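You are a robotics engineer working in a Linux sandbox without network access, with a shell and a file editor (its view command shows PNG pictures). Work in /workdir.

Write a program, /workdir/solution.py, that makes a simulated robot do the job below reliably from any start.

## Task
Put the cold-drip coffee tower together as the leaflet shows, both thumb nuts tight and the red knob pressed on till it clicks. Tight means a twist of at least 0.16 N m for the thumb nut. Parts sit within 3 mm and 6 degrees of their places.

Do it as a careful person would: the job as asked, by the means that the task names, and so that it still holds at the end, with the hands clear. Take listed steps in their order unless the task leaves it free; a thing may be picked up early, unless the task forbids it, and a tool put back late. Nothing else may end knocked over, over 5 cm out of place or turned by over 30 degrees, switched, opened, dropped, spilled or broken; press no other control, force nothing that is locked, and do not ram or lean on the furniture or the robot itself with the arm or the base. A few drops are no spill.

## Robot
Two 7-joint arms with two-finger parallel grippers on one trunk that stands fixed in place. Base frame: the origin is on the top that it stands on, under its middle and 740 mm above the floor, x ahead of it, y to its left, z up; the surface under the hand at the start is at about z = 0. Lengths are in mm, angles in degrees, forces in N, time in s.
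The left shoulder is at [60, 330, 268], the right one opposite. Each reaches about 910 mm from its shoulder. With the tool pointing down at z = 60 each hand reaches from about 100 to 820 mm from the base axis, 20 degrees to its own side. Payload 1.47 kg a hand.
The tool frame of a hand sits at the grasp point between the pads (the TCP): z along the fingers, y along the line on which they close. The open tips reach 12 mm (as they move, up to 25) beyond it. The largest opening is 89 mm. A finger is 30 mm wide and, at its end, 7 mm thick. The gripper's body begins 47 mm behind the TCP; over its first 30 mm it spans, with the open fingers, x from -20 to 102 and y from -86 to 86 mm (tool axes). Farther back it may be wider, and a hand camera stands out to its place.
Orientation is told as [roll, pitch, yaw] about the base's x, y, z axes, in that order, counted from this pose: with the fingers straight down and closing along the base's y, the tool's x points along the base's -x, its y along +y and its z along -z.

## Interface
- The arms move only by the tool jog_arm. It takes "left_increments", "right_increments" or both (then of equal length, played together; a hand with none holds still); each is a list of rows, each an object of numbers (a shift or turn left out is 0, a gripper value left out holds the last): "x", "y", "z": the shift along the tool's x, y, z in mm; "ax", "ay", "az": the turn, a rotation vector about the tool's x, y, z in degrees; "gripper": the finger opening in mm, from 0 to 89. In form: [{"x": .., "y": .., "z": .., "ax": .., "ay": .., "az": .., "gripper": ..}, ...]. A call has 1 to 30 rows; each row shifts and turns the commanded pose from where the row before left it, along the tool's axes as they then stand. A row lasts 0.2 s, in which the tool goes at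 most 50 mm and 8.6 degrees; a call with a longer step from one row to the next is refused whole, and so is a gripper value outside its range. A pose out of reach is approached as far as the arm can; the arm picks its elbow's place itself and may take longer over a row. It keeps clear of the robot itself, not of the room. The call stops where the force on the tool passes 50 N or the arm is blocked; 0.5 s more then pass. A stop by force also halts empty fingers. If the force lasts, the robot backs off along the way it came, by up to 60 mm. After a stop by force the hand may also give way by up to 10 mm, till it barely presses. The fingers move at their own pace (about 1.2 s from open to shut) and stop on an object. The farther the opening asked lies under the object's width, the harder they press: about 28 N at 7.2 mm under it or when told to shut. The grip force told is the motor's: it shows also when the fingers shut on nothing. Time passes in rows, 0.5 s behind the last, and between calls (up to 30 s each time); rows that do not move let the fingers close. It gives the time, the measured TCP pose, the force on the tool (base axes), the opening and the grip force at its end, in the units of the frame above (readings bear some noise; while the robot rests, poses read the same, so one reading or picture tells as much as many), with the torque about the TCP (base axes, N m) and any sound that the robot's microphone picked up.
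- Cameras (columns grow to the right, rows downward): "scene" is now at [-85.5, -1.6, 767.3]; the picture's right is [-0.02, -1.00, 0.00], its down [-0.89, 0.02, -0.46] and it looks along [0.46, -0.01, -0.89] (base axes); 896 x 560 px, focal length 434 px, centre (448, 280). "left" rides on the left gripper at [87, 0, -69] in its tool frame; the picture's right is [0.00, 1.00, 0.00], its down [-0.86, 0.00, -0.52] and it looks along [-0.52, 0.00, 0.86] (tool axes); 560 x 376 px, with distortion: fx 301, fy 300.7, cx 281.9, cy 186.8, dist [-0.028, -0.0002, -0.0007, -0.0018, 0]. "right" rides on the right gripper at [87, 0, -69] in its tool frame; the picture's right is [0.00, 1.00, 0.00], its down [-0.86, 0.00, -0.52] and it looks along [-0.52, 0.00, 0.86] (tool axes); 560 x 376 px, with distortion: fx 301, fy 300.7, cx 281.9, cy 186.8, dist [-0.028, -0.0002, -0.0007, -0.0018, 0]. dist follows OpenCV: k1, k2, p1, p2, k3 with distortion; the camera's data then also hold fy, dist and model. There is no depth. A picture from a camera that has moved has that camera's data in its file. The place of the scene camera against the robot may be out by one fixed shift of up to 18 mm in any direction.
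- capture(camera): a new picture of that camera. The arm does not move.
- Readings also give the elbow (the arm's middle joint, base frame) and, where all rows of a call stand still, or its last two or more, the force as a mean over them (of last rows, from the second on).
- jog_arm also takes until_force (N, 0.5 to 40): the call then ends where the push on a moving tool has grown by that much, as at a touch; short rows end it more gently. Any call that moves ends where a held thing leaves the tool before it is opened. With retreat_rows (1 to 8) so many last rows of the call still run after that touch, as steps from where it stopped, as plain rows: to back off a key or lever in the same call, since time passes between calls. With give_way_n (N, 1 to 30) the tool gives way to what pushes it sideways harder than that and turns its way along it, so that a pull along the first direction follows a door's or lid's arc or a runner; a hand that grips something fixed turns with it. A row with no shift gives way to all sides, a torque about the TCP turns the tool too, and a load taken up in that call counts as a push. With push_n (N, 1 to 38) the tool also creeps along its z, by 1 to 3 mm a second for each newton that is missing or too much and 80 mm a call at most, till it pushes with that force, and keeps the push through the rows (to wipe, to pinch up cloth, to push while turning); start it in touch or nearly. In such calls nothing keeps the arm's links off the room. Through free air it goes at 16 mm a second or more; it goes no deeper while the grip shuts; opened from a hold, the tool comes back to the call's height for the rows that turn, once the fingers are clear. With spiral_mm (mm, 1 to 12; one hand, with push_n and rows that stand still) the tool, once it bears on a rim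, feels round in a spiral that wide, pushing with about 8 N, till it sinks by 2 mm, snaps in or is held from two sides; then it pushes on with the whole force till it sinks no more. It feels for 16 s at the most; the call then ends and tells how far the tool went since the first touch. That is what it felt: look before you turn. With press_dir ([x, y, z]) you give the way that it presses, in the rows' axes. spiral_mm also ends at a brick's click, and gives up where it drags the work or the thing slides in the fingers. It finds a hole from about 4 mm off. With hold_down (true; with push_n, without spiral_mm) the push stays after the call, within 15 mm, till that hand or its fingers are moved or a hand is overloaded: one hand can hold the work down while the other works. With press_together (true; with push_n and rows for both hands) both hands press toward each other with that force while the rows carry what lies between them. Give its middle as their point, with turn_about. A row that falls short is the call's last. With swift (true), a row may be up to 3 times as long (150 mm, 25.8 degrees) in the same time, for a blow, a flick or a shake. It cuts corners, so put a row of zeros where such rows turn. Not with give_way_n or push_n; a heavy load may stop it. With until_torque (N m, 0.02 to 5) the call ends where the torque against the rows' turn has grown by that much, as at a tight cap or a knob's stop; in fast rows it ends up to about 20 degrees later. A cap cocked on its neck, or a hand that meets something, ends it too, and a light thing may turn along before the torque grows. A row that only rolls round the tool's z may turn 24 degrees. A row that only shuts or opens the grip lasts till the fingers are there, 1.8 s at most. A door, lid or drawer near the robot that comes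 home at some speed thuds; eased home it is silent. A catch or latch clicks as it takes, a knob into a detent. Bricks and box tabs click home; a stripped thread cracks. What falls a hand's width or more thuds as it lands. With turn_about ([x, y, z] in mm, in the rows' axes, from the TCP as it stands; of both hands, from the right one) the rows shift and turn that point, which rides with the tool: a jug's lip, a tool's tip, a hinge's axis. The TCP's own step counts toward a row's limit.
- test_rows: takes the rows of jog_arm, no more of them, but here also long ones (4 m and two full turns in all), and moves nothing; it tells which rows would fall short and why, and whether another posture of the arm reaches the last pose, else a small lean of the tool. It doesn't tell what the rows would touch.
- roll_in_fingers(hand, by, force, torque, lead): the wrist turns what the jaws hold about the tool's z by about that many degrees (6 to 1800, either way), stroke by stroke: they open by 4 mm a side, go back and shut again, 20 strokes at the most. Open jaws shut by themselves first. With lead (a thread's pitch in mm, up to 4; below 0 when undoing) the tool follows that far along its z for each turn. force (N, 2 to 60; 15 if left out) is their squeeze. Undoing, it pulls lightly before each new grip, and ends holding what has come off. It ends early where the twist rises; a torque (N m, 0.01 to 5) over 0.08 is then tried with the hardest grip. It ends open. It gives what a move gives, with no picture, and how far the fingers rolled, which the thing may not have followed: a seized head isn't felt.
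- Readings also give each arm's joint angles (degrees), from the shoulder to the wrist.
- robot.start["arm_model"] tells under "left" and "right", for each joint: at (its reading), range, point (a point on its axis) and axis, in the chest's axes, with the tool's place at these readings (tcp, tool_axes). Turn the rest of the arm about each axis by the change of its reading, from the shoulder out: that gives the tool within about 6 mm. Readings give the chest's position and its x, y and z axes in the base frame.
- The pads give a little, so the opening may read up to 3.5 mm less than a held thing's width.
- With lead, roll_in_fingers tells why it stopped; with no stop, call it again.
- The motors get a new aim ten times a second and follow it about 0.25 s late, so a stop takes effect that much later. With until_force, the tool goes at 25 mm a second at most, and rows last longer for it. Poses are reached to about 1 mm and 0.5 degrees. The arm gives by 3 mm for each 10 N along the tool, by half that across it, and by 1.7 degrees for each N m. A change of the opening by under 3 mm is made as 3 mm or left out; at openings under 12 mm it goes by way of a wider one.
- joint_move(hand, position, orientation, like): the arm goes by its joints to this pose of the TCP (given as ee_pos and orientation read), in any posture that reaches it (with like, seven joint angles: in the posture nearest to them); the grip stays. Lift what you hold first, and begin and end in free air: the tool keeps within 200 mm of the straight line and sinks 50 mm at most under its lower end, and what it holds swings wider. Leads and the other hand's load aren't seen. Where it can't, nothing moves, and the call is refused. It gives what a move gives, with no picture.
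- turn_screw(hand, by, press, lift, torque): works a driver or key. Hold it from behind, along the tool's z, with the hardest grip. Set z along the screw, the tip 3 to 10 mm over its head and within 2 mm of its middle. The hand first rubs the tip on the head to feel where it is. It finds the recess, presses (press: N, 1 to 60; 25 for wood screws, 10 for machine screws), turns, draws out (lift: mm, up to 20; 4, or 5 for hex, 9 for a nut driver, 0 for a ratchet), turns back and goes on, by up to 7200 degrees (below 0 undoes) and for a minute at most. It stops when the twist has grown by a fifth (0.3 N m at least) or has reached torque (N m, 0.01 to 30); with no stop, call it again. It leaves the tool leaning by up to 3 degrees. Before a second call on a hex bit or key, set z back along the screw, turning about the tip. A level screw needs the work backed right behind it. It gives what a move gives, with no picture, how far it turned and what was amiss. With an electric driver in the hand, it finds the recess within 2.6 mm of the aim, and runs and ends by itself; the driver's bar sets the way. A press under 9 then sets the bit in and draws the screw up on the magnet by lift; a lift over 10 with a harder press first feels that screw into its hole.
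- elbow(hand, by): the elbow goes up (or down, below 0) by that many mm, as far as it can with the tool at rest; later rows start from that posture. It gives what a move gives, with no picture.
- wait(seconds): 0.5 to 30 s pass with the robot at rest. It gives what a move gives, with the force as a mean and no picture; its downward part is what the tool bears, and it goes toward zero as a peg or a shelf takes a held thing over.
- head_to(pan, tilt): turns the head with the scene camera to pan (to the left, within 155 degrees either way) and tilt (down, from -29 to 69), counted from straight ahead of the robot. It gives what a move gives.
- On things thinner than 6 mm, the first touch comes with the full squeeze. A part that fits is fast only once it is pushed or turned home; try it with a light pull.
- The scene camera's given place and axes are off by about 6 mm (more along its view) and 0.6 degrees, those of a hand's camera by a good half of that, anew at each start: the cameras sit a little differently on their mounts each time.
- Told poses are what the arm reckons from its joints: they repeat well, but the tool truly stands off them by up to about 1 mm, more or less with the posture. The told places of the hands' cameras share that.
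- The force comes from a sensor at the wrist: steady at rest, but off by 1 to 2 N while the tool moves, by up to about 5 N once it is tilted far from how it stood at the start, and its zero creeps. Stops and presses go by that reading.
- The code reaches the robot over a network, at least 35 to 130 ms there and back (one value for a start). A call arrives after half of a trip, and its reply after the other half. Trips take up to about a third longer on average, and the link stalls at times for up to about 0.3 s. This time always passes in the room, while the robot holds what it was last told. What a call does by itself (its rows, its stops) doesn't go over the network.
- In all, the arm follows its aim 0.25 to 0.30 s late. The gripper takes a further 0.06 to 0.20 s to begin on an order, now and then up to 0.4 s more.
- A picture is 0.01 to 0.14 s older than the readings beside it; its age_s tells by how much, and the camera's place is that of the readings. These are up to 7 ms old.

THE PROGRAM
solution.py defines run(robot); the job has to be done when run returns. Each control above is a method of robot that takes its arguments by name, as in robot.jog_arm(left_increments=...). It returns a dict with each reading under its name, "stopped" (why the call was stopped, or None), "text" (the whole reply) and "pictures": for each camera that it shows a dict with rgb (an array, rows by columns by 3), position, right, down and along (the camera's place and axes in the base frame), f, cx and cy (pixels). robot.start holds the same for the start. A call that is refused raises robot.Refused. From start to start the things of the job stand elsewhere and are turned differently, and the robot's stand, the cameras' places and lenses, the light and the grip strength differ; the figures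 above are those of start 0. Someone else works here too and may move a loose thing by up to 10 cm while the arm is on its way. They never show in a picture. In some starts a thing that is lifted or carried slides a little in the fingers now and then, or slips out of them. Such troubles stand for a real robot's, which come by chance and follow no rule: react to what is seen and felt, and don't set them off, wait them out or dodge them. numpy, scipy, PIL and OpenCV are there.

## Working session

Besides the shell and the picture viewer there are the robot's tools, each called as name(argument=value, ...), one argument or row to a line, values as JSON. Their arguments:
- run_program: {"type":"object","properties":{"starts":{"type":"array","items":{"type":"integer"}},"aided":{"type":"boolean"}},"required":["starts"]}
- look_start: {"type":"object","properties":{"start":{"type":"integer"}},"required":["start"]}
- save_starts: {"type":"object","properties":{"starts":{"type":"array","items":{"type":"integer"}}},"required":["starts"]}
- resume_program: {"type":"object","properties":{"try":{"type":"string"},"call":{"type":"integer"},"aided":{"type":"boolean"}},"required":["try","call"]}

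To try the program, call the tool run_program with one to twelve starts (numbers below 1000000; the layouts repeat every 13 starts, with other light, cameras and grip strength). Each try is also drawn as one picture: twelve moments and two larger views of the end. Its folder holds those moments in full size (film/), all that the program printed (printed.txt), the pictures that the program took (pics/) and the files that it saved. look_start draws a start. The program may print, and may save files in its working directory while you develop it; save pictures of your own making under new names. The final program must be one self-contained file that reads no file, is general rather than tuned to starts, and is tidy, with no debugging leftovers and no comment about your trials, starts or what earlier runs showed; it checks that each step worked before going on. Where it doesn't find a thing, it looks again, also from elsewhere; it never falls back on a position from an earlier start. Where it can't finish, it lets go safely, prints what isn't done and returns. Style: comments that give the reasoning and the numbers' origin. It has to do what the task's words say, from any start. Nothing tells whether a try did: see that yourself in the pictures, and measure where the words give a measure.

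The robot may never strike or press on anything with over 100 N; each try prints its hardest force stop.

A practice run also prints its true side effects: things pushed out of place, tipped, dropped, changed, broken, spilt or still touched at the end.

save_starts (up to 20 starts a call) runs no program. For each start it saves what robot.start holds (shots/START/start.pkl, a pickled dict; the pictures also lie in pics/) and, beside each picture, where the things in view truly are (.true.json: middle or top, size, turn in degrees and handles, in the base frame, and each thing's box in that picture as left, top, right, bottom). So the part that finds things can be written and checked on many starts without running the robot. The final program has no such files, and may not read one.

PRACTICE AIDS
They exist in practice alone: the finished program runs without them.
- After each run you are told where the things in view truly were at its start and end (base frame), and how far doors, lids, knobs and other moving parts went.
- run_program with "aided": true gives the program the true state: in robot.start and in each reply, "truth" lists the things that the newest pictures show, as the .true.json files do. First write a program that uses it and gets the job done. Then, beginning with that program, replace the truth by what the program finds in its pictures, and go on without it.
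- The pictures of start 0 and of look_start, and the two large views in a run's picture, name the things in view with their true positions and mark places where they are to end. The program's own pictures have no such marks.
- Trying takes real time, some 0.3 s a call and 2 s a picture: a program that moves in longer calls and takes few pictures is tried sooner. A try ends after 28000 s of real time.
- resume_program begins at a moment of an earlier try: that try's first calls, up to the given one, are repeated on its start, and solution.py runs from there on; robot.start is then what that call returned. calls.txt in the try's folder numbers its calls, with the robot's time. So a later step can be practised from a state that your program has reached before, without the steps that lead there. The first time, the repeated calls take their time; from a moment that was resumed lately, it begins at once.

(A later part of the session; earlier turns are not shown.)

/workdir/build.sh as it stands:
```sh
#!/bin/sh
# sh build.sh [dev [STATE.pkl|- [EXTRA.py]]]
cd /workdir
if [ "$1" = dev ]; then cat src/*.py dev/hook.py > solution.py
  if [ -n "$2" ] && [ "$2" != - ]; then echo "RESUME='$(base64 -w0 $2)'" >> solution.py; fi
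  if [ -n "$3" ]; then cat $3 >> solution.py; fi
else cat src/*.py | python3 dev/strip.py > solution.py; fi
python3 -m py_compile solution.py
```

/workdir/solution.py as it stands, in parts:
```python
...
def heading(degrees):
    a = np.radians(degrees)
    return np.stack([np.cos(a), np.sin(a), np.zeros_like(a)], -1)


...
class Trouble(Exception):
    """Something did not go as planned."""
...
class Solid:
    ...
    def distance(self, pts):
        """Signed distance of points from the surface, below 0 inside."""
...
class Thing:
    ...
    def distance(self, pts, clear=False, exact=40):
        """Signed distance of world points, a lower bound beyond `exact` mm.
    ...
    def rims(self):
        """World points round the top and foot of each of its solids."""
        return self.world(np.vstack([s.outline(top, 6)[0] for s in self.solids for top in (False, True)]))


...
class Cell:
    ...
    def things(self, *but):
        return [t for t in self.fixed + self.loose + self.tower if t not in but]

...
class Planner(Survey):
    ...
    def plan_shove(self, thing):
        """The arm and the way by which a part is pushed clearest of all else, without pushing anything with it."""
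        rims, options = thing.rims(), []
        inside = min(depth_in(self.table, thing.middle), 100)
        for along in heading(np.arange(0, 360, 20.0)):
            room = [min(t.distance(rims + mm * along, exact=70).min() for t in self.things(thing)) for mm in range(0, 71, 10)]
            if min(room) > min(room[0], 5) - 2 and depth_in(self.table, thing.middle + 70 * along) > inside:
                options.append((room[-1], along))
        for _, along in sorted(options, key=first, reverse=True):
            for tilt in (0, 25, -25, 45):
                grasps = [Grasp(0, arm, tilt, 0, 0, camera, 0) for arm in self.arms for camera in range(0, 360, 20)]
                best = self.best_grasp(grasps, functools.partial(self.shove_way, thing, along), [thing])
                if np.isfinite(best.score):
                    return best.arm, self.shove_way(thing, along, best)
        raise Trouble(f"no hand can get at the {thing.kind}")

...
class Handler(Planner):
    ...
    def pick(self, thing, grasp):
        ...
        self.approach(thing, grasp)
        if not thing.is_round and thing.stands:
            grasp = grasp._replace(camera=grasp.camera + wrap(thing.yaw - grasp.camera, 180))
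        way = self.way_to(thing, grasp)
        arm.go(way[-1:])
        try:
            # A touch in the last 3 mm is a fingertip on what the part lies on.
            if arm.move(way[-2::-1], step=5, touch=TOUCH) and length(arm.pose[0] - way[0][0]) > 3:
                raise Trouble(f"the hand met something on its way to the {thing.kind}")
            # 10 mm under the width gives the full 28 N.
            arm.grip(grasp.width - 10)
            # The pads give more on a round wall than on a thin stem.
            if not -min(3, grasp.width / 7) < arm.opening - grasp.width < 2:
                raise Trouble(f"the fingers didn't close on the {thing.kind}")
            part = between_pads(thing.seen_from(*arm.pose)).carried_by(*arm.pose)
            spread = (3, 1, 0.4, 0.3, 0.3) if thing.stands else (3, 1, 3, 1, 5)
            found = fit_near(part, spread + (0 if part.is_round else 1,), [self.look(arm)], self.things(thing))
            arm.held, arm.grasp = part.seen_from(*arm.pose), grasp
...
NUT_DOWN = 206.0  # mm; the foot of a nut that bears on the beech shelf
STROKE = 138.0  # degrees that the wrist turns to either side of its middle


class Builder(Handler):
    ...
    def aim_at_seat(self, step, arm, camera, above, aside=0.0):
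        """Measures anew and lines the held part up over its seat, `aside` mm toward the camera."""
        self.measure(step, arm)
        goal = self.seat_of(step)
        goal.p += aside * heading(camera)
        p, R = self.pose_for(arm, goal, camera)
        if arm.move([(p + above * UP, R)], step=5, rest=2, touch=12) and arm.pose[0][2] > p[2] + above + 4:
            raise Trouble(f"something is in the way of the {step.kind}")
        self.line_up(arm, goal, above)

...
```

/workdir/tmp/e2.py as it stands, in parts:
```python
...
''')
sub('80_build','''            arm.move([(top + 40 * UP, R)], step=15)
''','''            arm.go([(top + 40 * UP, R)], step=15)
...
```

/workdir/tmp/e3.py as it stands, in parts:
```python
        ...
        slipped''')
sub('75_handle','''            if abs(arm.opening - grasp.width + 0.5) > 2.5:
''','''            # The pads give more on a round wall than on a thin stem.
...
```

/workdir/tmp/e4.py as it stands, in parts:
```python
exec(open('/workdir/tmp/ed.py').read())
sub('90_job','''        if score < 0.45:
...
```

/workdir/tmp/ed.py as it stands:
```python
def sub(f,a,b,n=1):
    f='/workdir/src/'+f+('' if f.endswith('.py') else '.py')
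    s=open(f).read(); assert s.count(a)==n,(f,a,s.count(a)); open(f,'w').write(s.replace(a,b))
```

```bash
cd /workdir; cat > tmp/e26.py <<'E'
exec(open('/workdir/tmp/ed.py').read())
sub('80_build','''STROKE = 138.0  # degrees that the wrist turns to either side of its middle
''','''STROKE = 138.0  # degrees that the wrist turns to either side of its middle
PARALLAX = 0.6  # mm that a part which looks centred is too far toward the camera (felt at the chamfers)
''')
sub('80_build','goal.p += aside * heading(camera)','goal.p += (aside - PARALLAX) * heading(camera)')
sub('75_handle','''                raise Trouble(f"the hand met something on its way to the {thing.kind}")
''','''                # This counts as a second try, as the same grasp would meet it again.
                self.tried[thing.kind, arm, grasp.tilt] += 1
                raise Trouble(f"the hand met something on its way to the {thing.kind}")
''')
E
python3 tmp/e26.py; sh build.sh; awk 'length>125' solution.py; sh build.sh dev
```

```text
            room = [min(t.distance(rims + mm * along, exact=70).min() for t in self.things(thing)) for mm in range(0, 71, 10)]
```

```bash
cd /workdir; cat > tmp/e27.py <<'E'
exec(open('/workdir/tmp/ed.py').read())
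sub('70_plan','''            room = [min(t.distance(rims + mm * along, exact=70).min() for t in self.things(thing)) for mm in range(0, 71, 10)]
''','''            room = [min(t.distance(rims + mm * along, exact=70).min() for t in others) for mm in range(0, 71, 10)]
''')
sub('70_plan','''        rims, options = thing.rims(), []
''','''        rims, others, options = thing.rims(), self.things(thing), []
''')
E
python3 tmp/e27.py; sh build.sh; awk 'length>125' solution.py; wc solution.py; sh build.sh dev; rm -rf tmp/src_026; cp -r src tmp/src_026; df -h /workdir | tail -1
```

```text
  2267  15239 117951 solution.py
/dev/vda        252G  7.0G   75G   9% /
```

run_program(
  starts=[260,261,262,263,264,265,266,267,268,269,270,271],
  aided=true,
)

```text
start 260: the program ran to its end; ended at 1202 s after 654 calls; force stops 0; side effects: none; picture: runs/026_start260/film.png
truly, at the start (base frame, mm): tower base middle [350.0, 20.0, 109.0], turned -1.0 degrees; glass carafe middle [299.0, 352.0, 31.0], turned 104.0 degrees; drip funnel middle [331.0, -119.0, 9.0], turned -163.0 degrees; walnut shelf middle [419.0, 277.0, 5.0], turned -105.0 degrees; grounds cylinder middle [365.0, 130.0, 29.0], turned -6.0 degrees; stemmed filter middle [88.0, 128.0, 36.0], turned -76.0 degrees; spreader dish middle [197.0, -19.0, 8.0], turned -46.0 degrees; beech shelf middle [294.0, -271.0, 5.0], turned -128.0 degrees; water tank middle [200.0, -283.0, 39.0], turned -125.0 degrees; drip valve middle [416.0, -207.0, 60.0], turned -115.0 degrees; tank lid middle [171.0, -132.0, 8.0], turned 64.0 degrees; thumb nut middle [152.0, 199.0, 9.0], turned 23.0 degrees; thumb nut middle [527.0, -265.0, 9.0], turned -122.0 degrees; valve knob middle [275.0, 144.0, 8.0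], turned -122.0 degrees; draining holder middle [433.0, -171.0, 16.0], turned -115.0 degrees; leaflet middle [655.0, 76.0, 133.0], turned -100.0 degrees
truly, at the end (base frame, mm): tower base middle [350.0, 20.0, 109.0], turned -1.0 degrees; glass carafe middle [351.0, 20.0, 47.0], turned 124.0 degrees; drip funnel middle [351.0, 21.0, 80.0], turned -174.0 degrees; walnut shelf middle [350.0, 20.0, 123.0], turned 179.0 degrees; grounds cylinder middle [351.0, 19.0, 127.0], turned -16.0 degrees; stemmed filter middle [350.0, 19.0, 138.0], turned -45.0 degrees; spreader dish middle [351.0, 19.0, 158.0], turned -46.0 degrees; beech shelf middle [350.0, 20.0, 201.0], turned 179.0 degrees; water tank middle [350.0, 21.0, 225.0], turned -96.0 degrees; drip valve middle [351.0, 21.0, 232.0], turned -85.0 degrees; tank lid middle [351.0, 21.0, 265.0], turned -25.0 degrees; thumb nut middle [292.0, 21.0, 215.0], turned 1.0 degrees; thumb nut middle [408.0, 19.0, 215.0], turned -102.0 degrees; valve knob middle [351.0, 21.0, 284.0], turned -146.0 degrees
The tower is built, both nuts are tight and the knob has clicked.

start 261: the program ran to its end; ended at 1645 s after 891 calls; force stops 0; side effects: none; picture: runs/026_start261/film.png
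truly, at the start (base frame, mm): tower base middle [331.0, -3.0, 109.0], turned -89.0 degrees; glass carafe middle [375.0, 135.0, 31.0], turned -95.0 degrees; drip funnel middle [470.0, 74.0, 9.0], turned 78.0 degrees; walnut shelf middle [300.0, 274.0, 5.0], turned 107.0 degrees; grounds cylinder middle [462.0, 240.0, 29.0], turned -66.0 degrees; stemmed filter middle [86.0, -7.0, 36.0], turned 170.0 degrees; spreader dish middle [213.0, 51.0, 8.0], turned 176.0 degrees; beech shelf middle [312.0, -369.0, 5.0], turned -144.0 degrees; water tank middle [473.0, -104.0, 39.0], turned -95.0 degrees; drip valve middle [386.0, -242.0, 60.0], turned -88.0 degrees; tank lid middle [165.0, -120.0, 8.0], turned 94.0 degrees; thumb nut middle [90.0, 225.0, 9.0], turned 78.0 degrees; thumb nut middle [218.0, 126.0, 9.0], turned 28.0 degrees; valve knob middle [58.0, -201.0, 8.0], turned 75.0 degrees; draining holder middle [385.0, -202.0, 16.0], turned -88.0 degrees; leaflet middle [659.0, 17.0, 133.0], turned -79.0 degrees
truly, at the end (base frame, mm): tower base middle [331.0, -3.0, 109.0], turned -89.0 degrees; glass carafe middle [331.0, -3.0, 47.0], turned -95.0 degrees; drip funnel middle [330.0, -3.0, 80.0], turned 48.0 degrees; walnut shelf middle [331.0, -2.0, 123.0], turned 91.0 degrees; grounds cylinder middle [331.0, -2.0, 127.0], turned -106.0 degrees; stemmed filter middle [332.0, -3.0, 138.0], turned 120.0 degrees; spreader dish middle [332.0, -2.0, 158.0], turned 166.0 degrees; beech shelf middle [332.0, -3.0, 201.0], turned -89.0 degrees; water tank middle [332.0, -2.0, 225.0], turned -75.0 degrees; drip valve middle [332.0, -3.0, 232.0], turned -57.0 degrees; tank lid middle [333.0, -3.0, 265.0], turned 84.0 degrees; thumb nut middle [330.0, 55.0, 215.0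], turned 86.0 degrees; thumb nut middle [332.0, -61.0, 215.0], turned -16.0 degrees; valve knob middle [332.0, -3.0, 284.0], turned 99.0 degrees
At the beech: the beech slipped out of the fingers.
At the lid: the lid slipped out of the fingers.
The tower is built, both nuts are tight and the knob has clicked.

start 262: the program ran to its end; ended at 1230 s after 688 calls; force stops 0; side effects: none; picture: runs/026_start262/film.png
truly, at the start (base frame, mm): tower base middle [290.0, -49.0, 109.0], turned -78.0 degrees; glass carafe middle [382.0, 110.0, 31.0], turned 47.0 degrees; drip funnel middle [350.0, 250.0, 9.0], turned -114.0 degrees; walnut shelf middle [517.0, 233.0, 5.0], turned 141.0 degrees; grounds cylinder middle [155.0, 163.0, 29.0], turned 25.0 degrees; stemmed filter middle [235.0, 158.0, 36.0], turned -159.0 degrees; spreader dish middle [77.0, -85.0, 8.0], turned 74.0 degrees; beech shelf middle [288.0, -239.0, 5.0], turned -101.0 degrees; water tank middle [239.0, -224.0, 39.0], turned 38.0 degrees; drip valve middle [382.0, -288.0, 60.0], turned -89.0 degrees; tank lid middle [126.0, -209.0, 8.0], turned 131.0 degrees; thumb nut middle [436.0, -104.0, 9.0], turned -25.0 degrees; thumb nut middle [235.0, -370.0, 9.0], turned -43.0 degrees; valve knob middle [428.0, -153.0, 8.0], turned -4.0 degrees; draining holder middle [381.0, -248.0, 16.0], turned -89.0 degrees; leaflet middle [619.0, -145.0, 133.0], turned -85.0 degrees
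truly, at the end (base frame, mm): tower base middle [289.0, -49.0, 109.0], turned -79.0 degrees; glass carafe middle [289.0, -48.0, 47.0], turned 66.0 degrees; drip funnel middle [290.0, -48.0, 80.0], turned -105.0 degrees; walnut shelf middle [289.0, -49.0, 123.0], turned 101.0 degrees; grounds cylinder middle [289.0, -49.0, 127.0], turned 24.0 degrees; spreader dish middle [289.0, -49.0, 158.0], turned 45.0 degrees; beech shelf middle [290.0, -49.0, 201.0], turned -79.0 degrees; water tank middle [289.0, -48.0, 225.0], turned 28.0 degrees; drip valve middle [289.0, -47.0, 232.0], turned -49.0 degrees; tank lid middle [290.0, -47.0, 265.0], turned 131.0 degrees; thumb nut middle [301.0, -106.0, 215.0], turned -35.0 degrees; thumb nut middle [278.0, 8.0, 215.0], turned -4.0 degrees; valve knob middle [289.0, -47.0, 284.0], turned 16.0 degrees
The tower is built, both nuts are tight and the knob has clicked.

start 263: the program ran to its end; ended at 1126 s after 626 calls; force stops 0; side effects: none; picture: runs/026_start263/film.png
truly, at the start (base frame, mm): tower base middle [500.0, 71.0, 109.0], turned 55.0 degrees; glass carafe middle [317.0, 186.0, 31.0], turned -153.0 degrees; drip funnel middle [625.0, -135.0, 9.0], turned 82.0 degrees; walnut shelf middle [265.0, -24.0, 5.0], turned -3.0 degrees; grounds cylinder middle [151.0, 60.0, 29.0], turned -113.0 degrees; stemmed filter middle [278.0, -247.0, 36.0], turned 18.0 degrees; spreader dish middle [257.0, 96.0, 8.0], turned 149.0 degrees; beech shelf middle [492.0, -144.0, 5.0], turned -161.0 degrees; water tank middle [777.0, 20.0, 39.0], turned 75.0 degrees; drip valve middle [714.0, 137.0, 60.0], turned -5.0 degrees; tank lid middle [715.0, -79.0, 8.0], turned 116.0 degrees; thumb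 nut middle [631.0, 6.0, 9.0], turned -94.0 degrees; thumb nut middle [294.0, -113.0, 9.0], turned -120.0 degrees; valve knob middle [618.0, -78.0, 8.0], turned 83.0 degrees; leaflet middle [431.0, 357.0, 133.0], turned -3.0 degrees; draining holder middle [675.0, 140.0, 16.0], turned -5.0 degrees
truly, at the end (base frame, mm): tower base middle [500.0, 71.0, 109.0], turned 55.0 degrees; glass carafe middle [500.0, 70.0, 47.0], turned 147.0 degrees; drip funnel middle [501.0, 71.0, 80.0], turned 52.0 degrees; walnut shelf middle [500.0, 71.0, 123.0], turned 55.0 degrees; grounds cylinder middle [501.0, 71.0, 127.0], turned -152.0 degrees; spreader dish middle [502.0, 71.0, 158.0], turned 119.0 degrees; beech shelf middle [500.0, 71.0, 201.0], turned -125.0 degrees; water tank middle [500.0, 71.0, 225.0], turned 65.0 degrees; drip valve middle [501.0, 71.0, 232.0], turned -15.0 degrees; tank lid middle [501.0, 71.0, 265.0], turned 136.0 degrees; thumb nut middle [467.0, 23.0, 215.0], turned -115.0 degrees; thumb nut middle [533.0, 119.0, 215.0], turned -100.0 degrees; valve knob middle [501.0, 71.0, 284.0], turned 104.0 degrees
The tower is built, both nuts are tight and the knob has clicked.

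start 264: the program ran to its end; ended at 1403 s after 781 calls; force stops 0; side effects: none; picture: runs/026_start264/film.png
truly, at the start (base frame, mm): tower base middle [220.0, 86.0, 109.0], turned -6.0 degrees; glass carafe middle [299.0, 416.0, 31.0], turned -19.0 degrees; drip funnel middle [385.0, 87.0, 9.0], turned -88.0 degrees; walnut shelf middle [247.0, 260.0, 5.0], turned -86.0 degrees; grounds cylinder middle [248.0, -28.0, 29.0], turned -25.0 degrees; stemmed filter middle [406.0, 279.0, 36.0], turned -65.0 degrees; spreader dish middle [39.0, -117.0, 8.0], turned 175.0 degrees; beech shelf middle [194.0, -142.0, 5.0], turned -173.0 degrees; water tank middle [227.0, -116.0, 49.0], turned 71.0 degrees; drip valve middle [334.0, -170.0, 60.0], turned -90.0 degrees; tank lid middle [248.0, -238.0, 8.0], turned -175.0 degrees; thumb nut middle [402.0, -71.0, 9.0], turned 7.0 degrees; thumb nut middle [165.0, 252.0, 9.0], turned -124.0 degrees; valve knob middle [161.0, -23.0, 8.0], turned -106.0 degrees; leaflet middle [602.0, -49.0, 133.0], turned -82.0 degrees; draining holder middle [333.0, -130.0, 16.0], turned -90.0 degrees
truly, at the end (base frame, mm): tower base middle [220.0, 85.0, 109.0], turned -5.0 degrees; glass carafe middle [220.0, 84.0, 47.0], turned -79.0 degrees; drip funnel middle [221.0, 84.0, 80.0], turned -88.0 degrees; walnut shelf middle [220.0, 85.0, 123.0], turned 175.0 degrees; grounds cylinder middle [220.0, 85.0, 127.0], turned -15.0 degrees; stemmed filter middle [221.0, 84.0, 138.0], turned -114.0 degrees; spreader dish middle [220.0, 85.0, 158.0], turned 135.0 degrees; beech shelf middle [220.0, 85.0, 201.0], turned 175.0 degrees; water tank middle [219.0, 85.0, 225.0], turned 81.0 degrees; drip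 valve middle [219.0, 85.0, 232.0], turned -49.0 degrees; tank lid middle [219.0, 85.0, 265.0], turned -137.0 degrees; thumb nut middle [278.0, 80.0, 215.0], turned 12.0 degrees; thumb nut middle [162.0, 90.0, 215.0], turned 168.0 degrees; valve knob middle [219.0, 85.0, 284.0], turned -155.0 degrees
At the walnut: the fingers didn't close on the walnut.
The tower is built, both nuts are tight and the knob has clicked.

start 265: the program ran to its end; ended at 1243 s after 699 calls; force stops 0; side effects: none; picture: runs/026_start265/film.png
truly, at the start (base frame, mm): tower base middle [339.0, 189.0, 109.0], turned -88.0 degrees; drip funnel middle [225.0, 271.0, 9.0], turned 179.0 degrees; walnut shelf middle [464.0, 215.0, 5.0], turned 104.0 degrees; grounds cylinder middle [488.0, 489.0, 29.0], turned -30.0 degrees; stemmed filter middle [370.0, 462.0, 36.0], turned -168.0 degrees; spreader dish middle [288.0, 372.0, 8.0], turned -132.0 degrees; beech shelf middle [287.0, -55.0, 5.0], turned -78.0 degrees; water tank middle [364.0, 364.0, 39.0], turned -112.0 degrees; drip valve middle [388.0, -30.0, 60.0], turned -92.0 degrees; tank lid middle [134.0, -65.0, 8.0], turned -25.0 degrees; thumb nut middle [459.0, 97.0, 9.0], turned 6.0 degrees; thumb nut middle [147.0, 233.0, 9.0], turned -125.0 degrees; valve knob middle [57.0, 129.0, 8.0], turned -98.0 degrees; draining holder middle [389.0, 10.0, 16.0], turned -92.0 degrees; leaflet middle [659.0, 146.0, 133.0], turned -82.0 degrees
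truly, at the end (base frame, mm): tower base middle [340.0, 189.0, 109.0], turned -88.0 degrees; glass carafe middle [340.0, 189.0, 47.0], turned -154.0 degrees; drip funnel middle [341.0, 190.0, 80.0], turned 95.0 degrees; walnut shelf middle [340.0, 189.0, 123.0], turned 92.0 degrees; grounds cylinder middle [341.0, 188.0, 127.0], turned -92.0 degrees; stemmed filter middle [341.0, 188.0, 138.0], turned 142.0 degrees; spreader dish middle [342.0, 188.0, 158.0], turned 178.0 degrees; beech shelf middle [341.0, 189.0, 201.0], turned -88.0 degrees; water tank middle [341.0, 189.0, 225.0], turned -152.0 degrees; drip valve middle [341.0, 189.0, 232.0], turned -72.0 degrees; tank lid middle [342.0, 189.0, 265.0], turned 25.0 degrees; thumb nut middle [342.0, 131.0, 215.0], turned 0.0 degrees; thumb nut middle [338.0, 247.0, 215.0], turned -116.0 degrees; valve knob middle [341.0, 189.0, 284.0], turned -58.0 degrees
The tower is built, both nuts are tight and the knob has clicked.

start 266: the program ran to its end; ended at 1033 s after 541 calls; force stops 0; side effects: none; picture: runs/026_start266/film.png
truly, at the start (base frame, mm): tower base middle [324.0, -57.0, 109.0], turned -90.0 degrees; glass carafe middle [148.0, 113.0, 31.0], turned 1.0 degrees; drip funnel middle [179.0, -4.0, 9.0], turned 138.0 degrees; walnut shelf middle [463.0, 201.0, 5.0], turned -104.0 degrees; grounds cylinder middle [427.0, 65.0, 29.0], turned -97.0 degrees; stemmed filter middle [295.0, 274.0, 36.0], turned -32.0 degrees; spreader dish middle [478.0, -41.0, 8.0], turned 97.0 degrees; beech shelf middle [302.0, -237.0, 5.0], turned -88.0 degrees; water tank middle [461.0, -186.0, 39.0], turned 159.0 degrees; drip valve middle [380.0, -271.0, 60.0], turned -89.0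 degrees; tank lid middle [190.0, -352.0, 8.0], turned -164.0 degrees; thumb nut middle [347.0, -361.0, 9.0], turned -74.0 degrees; thumb nut middle [180.0, -227.0, 9.0], turned 125.0 degrees; valve knob middle [57.0, -76.0, 8.0], turned -73.0 degrees; draining holder middle [380.0, -231.0, 16.0], turned -89.0 degrees; leaflet middle [645.0, -101.0, 133.0], turned -83.0 degrees
truly, at the end (base frame, mm): tower base middle [324.0, -57.0, 109.0], turned -90.0 degrees; glass carafe middle [324.0, -56.0, 47.0], turned 1.0 degrees; drip funnel middle [324.0, -55.0, 80.0], turned 133.0 degrees; walnut shelf middle [418.0, -47.0, 5.0], turned -88.0 degrees; grounds cylinder middle [429.0, 68.0, 29.0], turned -99.0 degrees; stemmed filter middle [295.0, 274.0, 36.0], turned -32.0 degrees; spreader dish middle [478.0, -41.0, 8.0], turned 97.0 degrees; beech shelf middle [302.0, -237.0, 5.0], turned -88.0 degrees; water tank middle [461.0, -186.0, 39.0], turned 159.0 degrees; drip valve middle [380.0, -271.0, 60.0], turned -89.0 degrees; tank lid middle [190.0, -352.0, 8.0], turned -164.0 degrees; thumb nut middle [347.0, -361.0, 9.0], turned -74.0 degrees; thumb nut middle [180.0, -227.0, 9.0], turned 125.0 degrees; valve knob middle [57.0, -76.0, 8.0], turned -73.0 degrees
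At the walnut: the fingers didn't close on the walnut.
At the walnut: the walnut slipped out of the fingers.
At the walnut: no hand can get at the walnut.
At the walnut: no hand can get at the walnut.
At the walnut: no hand can get at the walnut.
At the walnut: no hand can get at the walnut.
Not done: walnut, cylinder, filter, dish, beech, nut, nut, tank, valve, lid, knob.

start 267: the program ran to its end; ended at 1192 s after 635 calls; force stops 0; side effects: none; picture: runs/026_start267/film.png
truly, at the start (base frame, mm): tower base middle [325.0, 50.0, 109.0], turned -90.0 degrees; glass carafe middle [412.0, 215.0, 31.0], turned -36.0 degrees; drip funnel middle [376.0, 380.0, 9.0], turned 98.0 degrees; walnut shelf middle [295.0, 249.0, 5.0], turned -90.0 degrees; grounds cylinder middle [216.0, 259.0, 29.0], turned 172.0 degrees; stemmed filter middle [453.0, 351.0, 36.0], turned 80.0 degrees; spreader dish middle [67.0, 80.0, 8.0], turned 32.0 degrees; beech shelf middle [210.0, -237.0, 5.0], turned -34.0 degrees; water tank middle [174.0, 100.0, 39.0], turned 136.0 degrees; drip valve middle [368.0, -178.0, 60.0], turned -95.0 degrees; tank lid middle [458.0, 20.0, 8.0], turned -92.0 degrees; thumb nut middle [197.0, 10.0, 9.0], turned 165.0 degrees; thumb nut middle [244.0, -75.0, 9.0], turned 31.0 degrees; leaflet middle [637.0, 37.0, 133.0], turned -97.0 degrees; draining holder middle [371.0, -138.0, 16.0], turned -95.0 degrees
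truly, at the end (base frame, mm): tower base middle [324.0, 50.0, 109.0], turned -91.0 degrees; glass carafe middle [324.0, 50.0, 47.0], turned -37.0 degrees; drip funnel middle [325.0, 50.0, 80.0], turned 28.0 degrees; walnut shelf middle [324.0, 50.0, 123.0], turned -91.0 degrees; grounds cylinder middle [325.0, 50.0, 127.0], turned 121.0 degrees; stemmed filter middle [325.0, 49.0, 138.0], turned 30.0 degrees; spreader dish middle [325.0, 49.0, 158.0], turned 41.0 degrees; beech shelf middle [324.0, 50.0, 201.0], turned 89.0 degrees; water tank middle [325.0, 50.0, 225.0], turned 106.0 degrees; drip valve middle [324.0, 50.0, 232.0], turned -64.0 degrees; tank lid middle [324.0, 49.0, 265.0], turned -73.0 degrees; thumb nut middle [325.0, 108.0, 215.0], turned 140.0 degrees; thumb nut middle [324.0, -8.0, 215.0], turned 35.0 degrees; valve knob middle [324.0, 50.0, 284.0], turned -94.0 degrees
The tower is built, both nuts are tight and the knob has clicked.

start 268: the program ran to its end; ended at 1221 s after 659 calls; force stops 0; side effects: none; picture: runs/026_start268/film.png
truly, at the start (base frame, mm): tower base middle [317.0, 15.0, 109.0], turned -91.0 degrees; glass carafe middle [452.0, 232.0, 31.0], turned 10.0 degrees; drip funnel middle [209.0, 115.0, 9.0], turned -105.0 degrees; walnut shelf middle [200.0, 277.0, 5.0], turned -89.0 degrees; grounds cylinder middle [462.0, 16.0, 29.0], turned -2.0 degrees; stemmed filter middle [352.0, 183.0, 36.0], turned -5.0 degrees; spreader dish middle [133.0, 15.0, 8.0], turned 138.0 degrees; beech shelf middle [287.0, -189.0, 5.0], turned 104.0 degrees; water tank middle [457.0, -287.0, 39.0], turned -118.0 degrees; drip valve middle [391.0, -209.0, 60.0], turned -91.0 degrees; tank lid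 middle [145.0, -73.0, 8.0], turned 5.0 degrees; thumb nut middle [140.0, 101.0, 9.0], turned -16.0 degrees; thumb nut middle [43.0, 161.0, 9.0], turned 80.0 degrees; valve knob middle [452.0, 114.0, 8.0], turned 11.0 degrees; draining holder middle [392.0, -169.0, 16.0], turned -91.0 degrees; leaflet middle [638.0, 45.0, 133.0], turned -95.0 degrees
truly, at the end (base frame, mm): tower base middle [318.0, 15.0, 109.0], turned -91.0 degrees; glass carafe middle [319.0, 14.0, 47.0], turned -40.0 degrees; drip funnel middle [319.0, 14.0, 80.0], turned -115.0 degrees; walnut shelf middle [318.0, 15.0, 123.0], turned -91.0 degrees; grounds cylinder middle [318.0, 15.0, 127.0], turned -12.0 degrees; spreader dish middle [318.0, 15.0, 158.0], turned 148.0 degrees; beech shelf middle [318.0, 15.0, 201.0], turned 89.0 degrees; water tank middle [319.0, 15.0, 225.0], turned -78.0 degrees; drip valve middle [319.0, 16.0, 232.0], turned -61.0 degrees; tank lid middle [319.0, 16.0, 265.0], turned 35.0 degrees; thumb nut middle [317.0, -43.0, 215.0], turned -42.0 degrees; thumb nut middle [319.0, 73.0, 215.0], turned 87.0 degrees; valve knob middle [319.0, 16.0, 284.0], turned -9.0 degrees
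The tower is built, both nuts are tight and the knob has clicked.

start 269: the program ran to its end; ended at 1329 s after 733 calls; force stops 0; side effects: none; picture: runs/026_start269/film.png
truly, at the start (base frame, mm): tower base middle [290.0, 0.0, 109.0], turned -76.0 degrees; glass carafe middle [443.0, 50.0, 31.0], turned 20.0 degrees; drip funnel middle [115.0, -44.0, 9.0], turned 168.0 degrees; walnut shelf middle [315.0, 269.0, 5.0], turned 77.0 degrees; grounds cylinder middle [440.0, 208.0, 29.0], turned -143.0 degrees; stemmed filter middle [220.0, 242.0, 36.0], turned -150.0 degrees; spreader dish middle [124.0, 68.0, 8.0], turned -1.0 degrees; beech shelf middle [271.0, -192.0, 5.0], turned -105.0 degrees; water tank middle [121.0, -200.0, 39.0], turned 113.0 degrees; drip valve middle [433.0, -235.0, 60.0], turned -81.0 degrees; tank lid middle [105.0, -147.0, 8.0], turned -138.0 degrees; thumb nut middle [351.0, -323.0, 9.0], turned -159.0 degrees; thumb nut middle [117.0, 122.0, 9.0], turned 9.0 degrees; valve knob middle [397.0, -49.0, 8.0], turned 158.0 degrees; draining holder middle [427.0, -195.0, 16.0], turned -81.0 degrees; leaflet middle [639.0, 82.0, 133.0], turned -95.0 degrees
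truly, at the end (base frame, mm): tower base middle [290.0, 0.0, 109.0], turned -76.0 degrees; glass carafe middle [290.0, 1.0, 47.0], turned 37.0 degrees; drip funnel middle [290.0, 1.0, 80.0], turned 119.0 degrees; walnut shelf middle [290.0, -1.0, 123.0], turned 104.0 degrees; grounds cylinder middle [290.0, -1.0, 127.0], turned 177.0 degrees; spreader dish middle [291.0, -2.0, 158.0], turned -21.0 degrees; beech shelf middle [290.0, -1.0, 201.0], turned -76.0 degrees; water tank middle [291.0, 0.0, 225.0], turned 113.0 degrees; drip valve middle [290.0, -1.0, 232.0], turned -31.0 degrees; tank lid middle [290.0, -1.0, 265.0], turned -158.0 degrees; thumb nut middle [275.0, 56.0, 215.0], turned -116.0 degrees; thumb nut middle [304.0, -56.0, 215.0], turned 1.0 degrees; valve knob middle [290.0, -1.0, 284.0], turned 179.0 degrees
At the carafe: the fingers didn't close on the carafe.
The tower is built, both nuts are tight and the knob has clicked.

start 270: the program ran to its end; ended at 1466 s after 779 calls; force stops 0; side effects: none; picture: runs/026_start270/film.png
truly, at the start (base frame, mm): tower base middle [321.0, 93.0, 109.0], turned -86.0 degrees; glass carafe middle [323.0, 482.0, 31.0], turned -22.0 degrees; drip funnel middle [155.0, 105.0, 9.0], turned -149.0 degrees; walnut shelf middle [218.0, 290.0, 5.0], turned 120.0 degrees; grounds cylinder middle [451.0, 147.0, 29.0], turned 108.0 degrees; stemmed filter middle [48.0, 242.0, 36.0], turned 155.0 degrees; spreader dish middle [425.0, 309.0, 8.0], turned 102.0 degrees; beech shelf middle [249.0, -128.0, 5.0], turned -98.0 degrees; water tank middle [259.0, -85.0, 49.0], turned -33.0 degrees; drip valve middle [412.0, -135.0, 60.0], turned -102.0 degrees; tank lid middle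 [112.0, -92.0, 8.0], turned -116.0 degrees; thumb nut middle [454.0, 75.0, 9.0], turned 53.0 degrees; thumb nut middle [412.0, -218.0, 9.0], turned -68.0 degrees; valve knob middle [207.0, 42.0, 8.0], turned -62.0 degrees; draining holder middle [421.0, -95.0, 16.0], turned -102.0 degrees; leaflet middle [658.0, 75.0, 133.0], turned -87.0 degrees
truly, at the end (base frame, mm): tower base middle [321.0, 93.0, 109.0], turned -86.0 degrees; glass carafe middle [322.0, 92.0, 47.0], turned -172.0 degrees; drip funnel middle [322.0, 92.0, 80.0], turned -150.0 degrees; walnut shelf middle [322.0, 93.0, 123.0], turned -86.0 degrees; grounds cylinder middle [323.0, 93.0, 127.0], turned 98.0 degrees; stemmed filter middle [323.0, 92.0, 138.0], turned -166.0 degrees; spreader dish middle [323.0, 92.0, 158.0], turned 62.0 degrees; beech shelf middle [322.0, 93.0, 201.0], turned -86.0 degrees; water tank middle [322.0, 94.0, 225.0], turned -14.0 degrees; drip valve middle [321.0, 94.0, 232.0], turned -72.0 degrees; tank lid middle [321.0, 94.0, 265.0], turned -83.0 degrees; thumb nut middle [325.0, 35.0, 215.0], turned 17.0 degrees; thumb nut middle [317.0, 151.0, 215.0], turned -44.0 degrees; valve knob middle [321.0, 94.0, 284.0], turned -70.0 degrees
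At the lid: the fingers didn't close on the lid.
The tower is built, both nuts are tight and the knob has clicked.

start 271: the program ran to its end; ended at 1218 s after 673 calls; force stops 0; side effects: none; picture: runs/026_start271/film.png
truly, at the start (base frame, mm): tower base middle [338.0, 185.0, 109.0], turned -10.0 degrees; drip funnel middle [133.0, 83.0, 9.0], turned 35.0 degrees; walnut shelf middle [462.0, 403.0, 5.0], turned 174.0 degrees; grounds cylinder middle [195.0, 275.0, 29.0], turned -172.0 degrees; stemmed filter middle [373.0, 302.0, 36.0], turned 96.0 degrees; spreader dish middle [57.0, 173.0, 8.0], turned -71.0 degrees; beech shelf middle [225.0, -14.0, 5.0], turned -97.0 degrees; water tank middle [125.0, -157.0, 39.0], turned 83.0 degrees; drip valve middle [387.0, -66.0, 60.0], turned -99.0 degrees; tank lid middle [209.0, -148.0, 8.0], turned -4.0 degrees; thumb nut middle [313.0, 30.0, 9.0], turned -103.0 degrees; thumb nut middle [353.0, -158.0, 9.0], turned -19.0 degrees; valve knob middle [397.0, -121.0, 8.0], turned 153.0 degrees; draining holder middle [393.0, -26.0, 16.0], turned -99.0 degrees; leaflet middle [652.0, 15.0, 133.0], turned -100.0 degrees
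truly, at the end (base frame, mm): tower base middle [338.0, 185.0, 109.0], turned -10.0 degrees; glass carafe middle [339.0, 184.0, 47.0], turned 11.0 degrees; drip funnel middle [339.0, 184.0, 80.0], turned 125.0 degrees; walnut shelf middle [338.0, 185.0, 123.0], turned 170.0 degrees; grounds cylinder middle [338.0, 186.0, 127.0], turned 8.0 degrees; stemmed filter middle [339.0, 186.0, 138.0], turned 76.0 degrees; spreader dish middle [339.0, 185.0, 158.0], turned -12.0 degrees; beech shelf middle [337.0, 185.0, 201.0], turned -10.0 degrees; water tank middle [337.0, 185.0, 225.0], turned 133.0 degrees; drip valve middle [337.0, 184.0, 232.0], turned -79.0 degrees; tank lid middle [337.0, 184.0, 265.0], turned 6.0 degrees; thumb nut middle [395.0, 174.0, 215.0], turned -113.0 degrees; thumb nut middle [281.0, 195.0, 215.0], turned 1.0 degrees; valve knob middle [337.0, 184.0, 284.0], turned 143.0 degrees
The tower is built, both nuts are tight and the knob has clicked.
```

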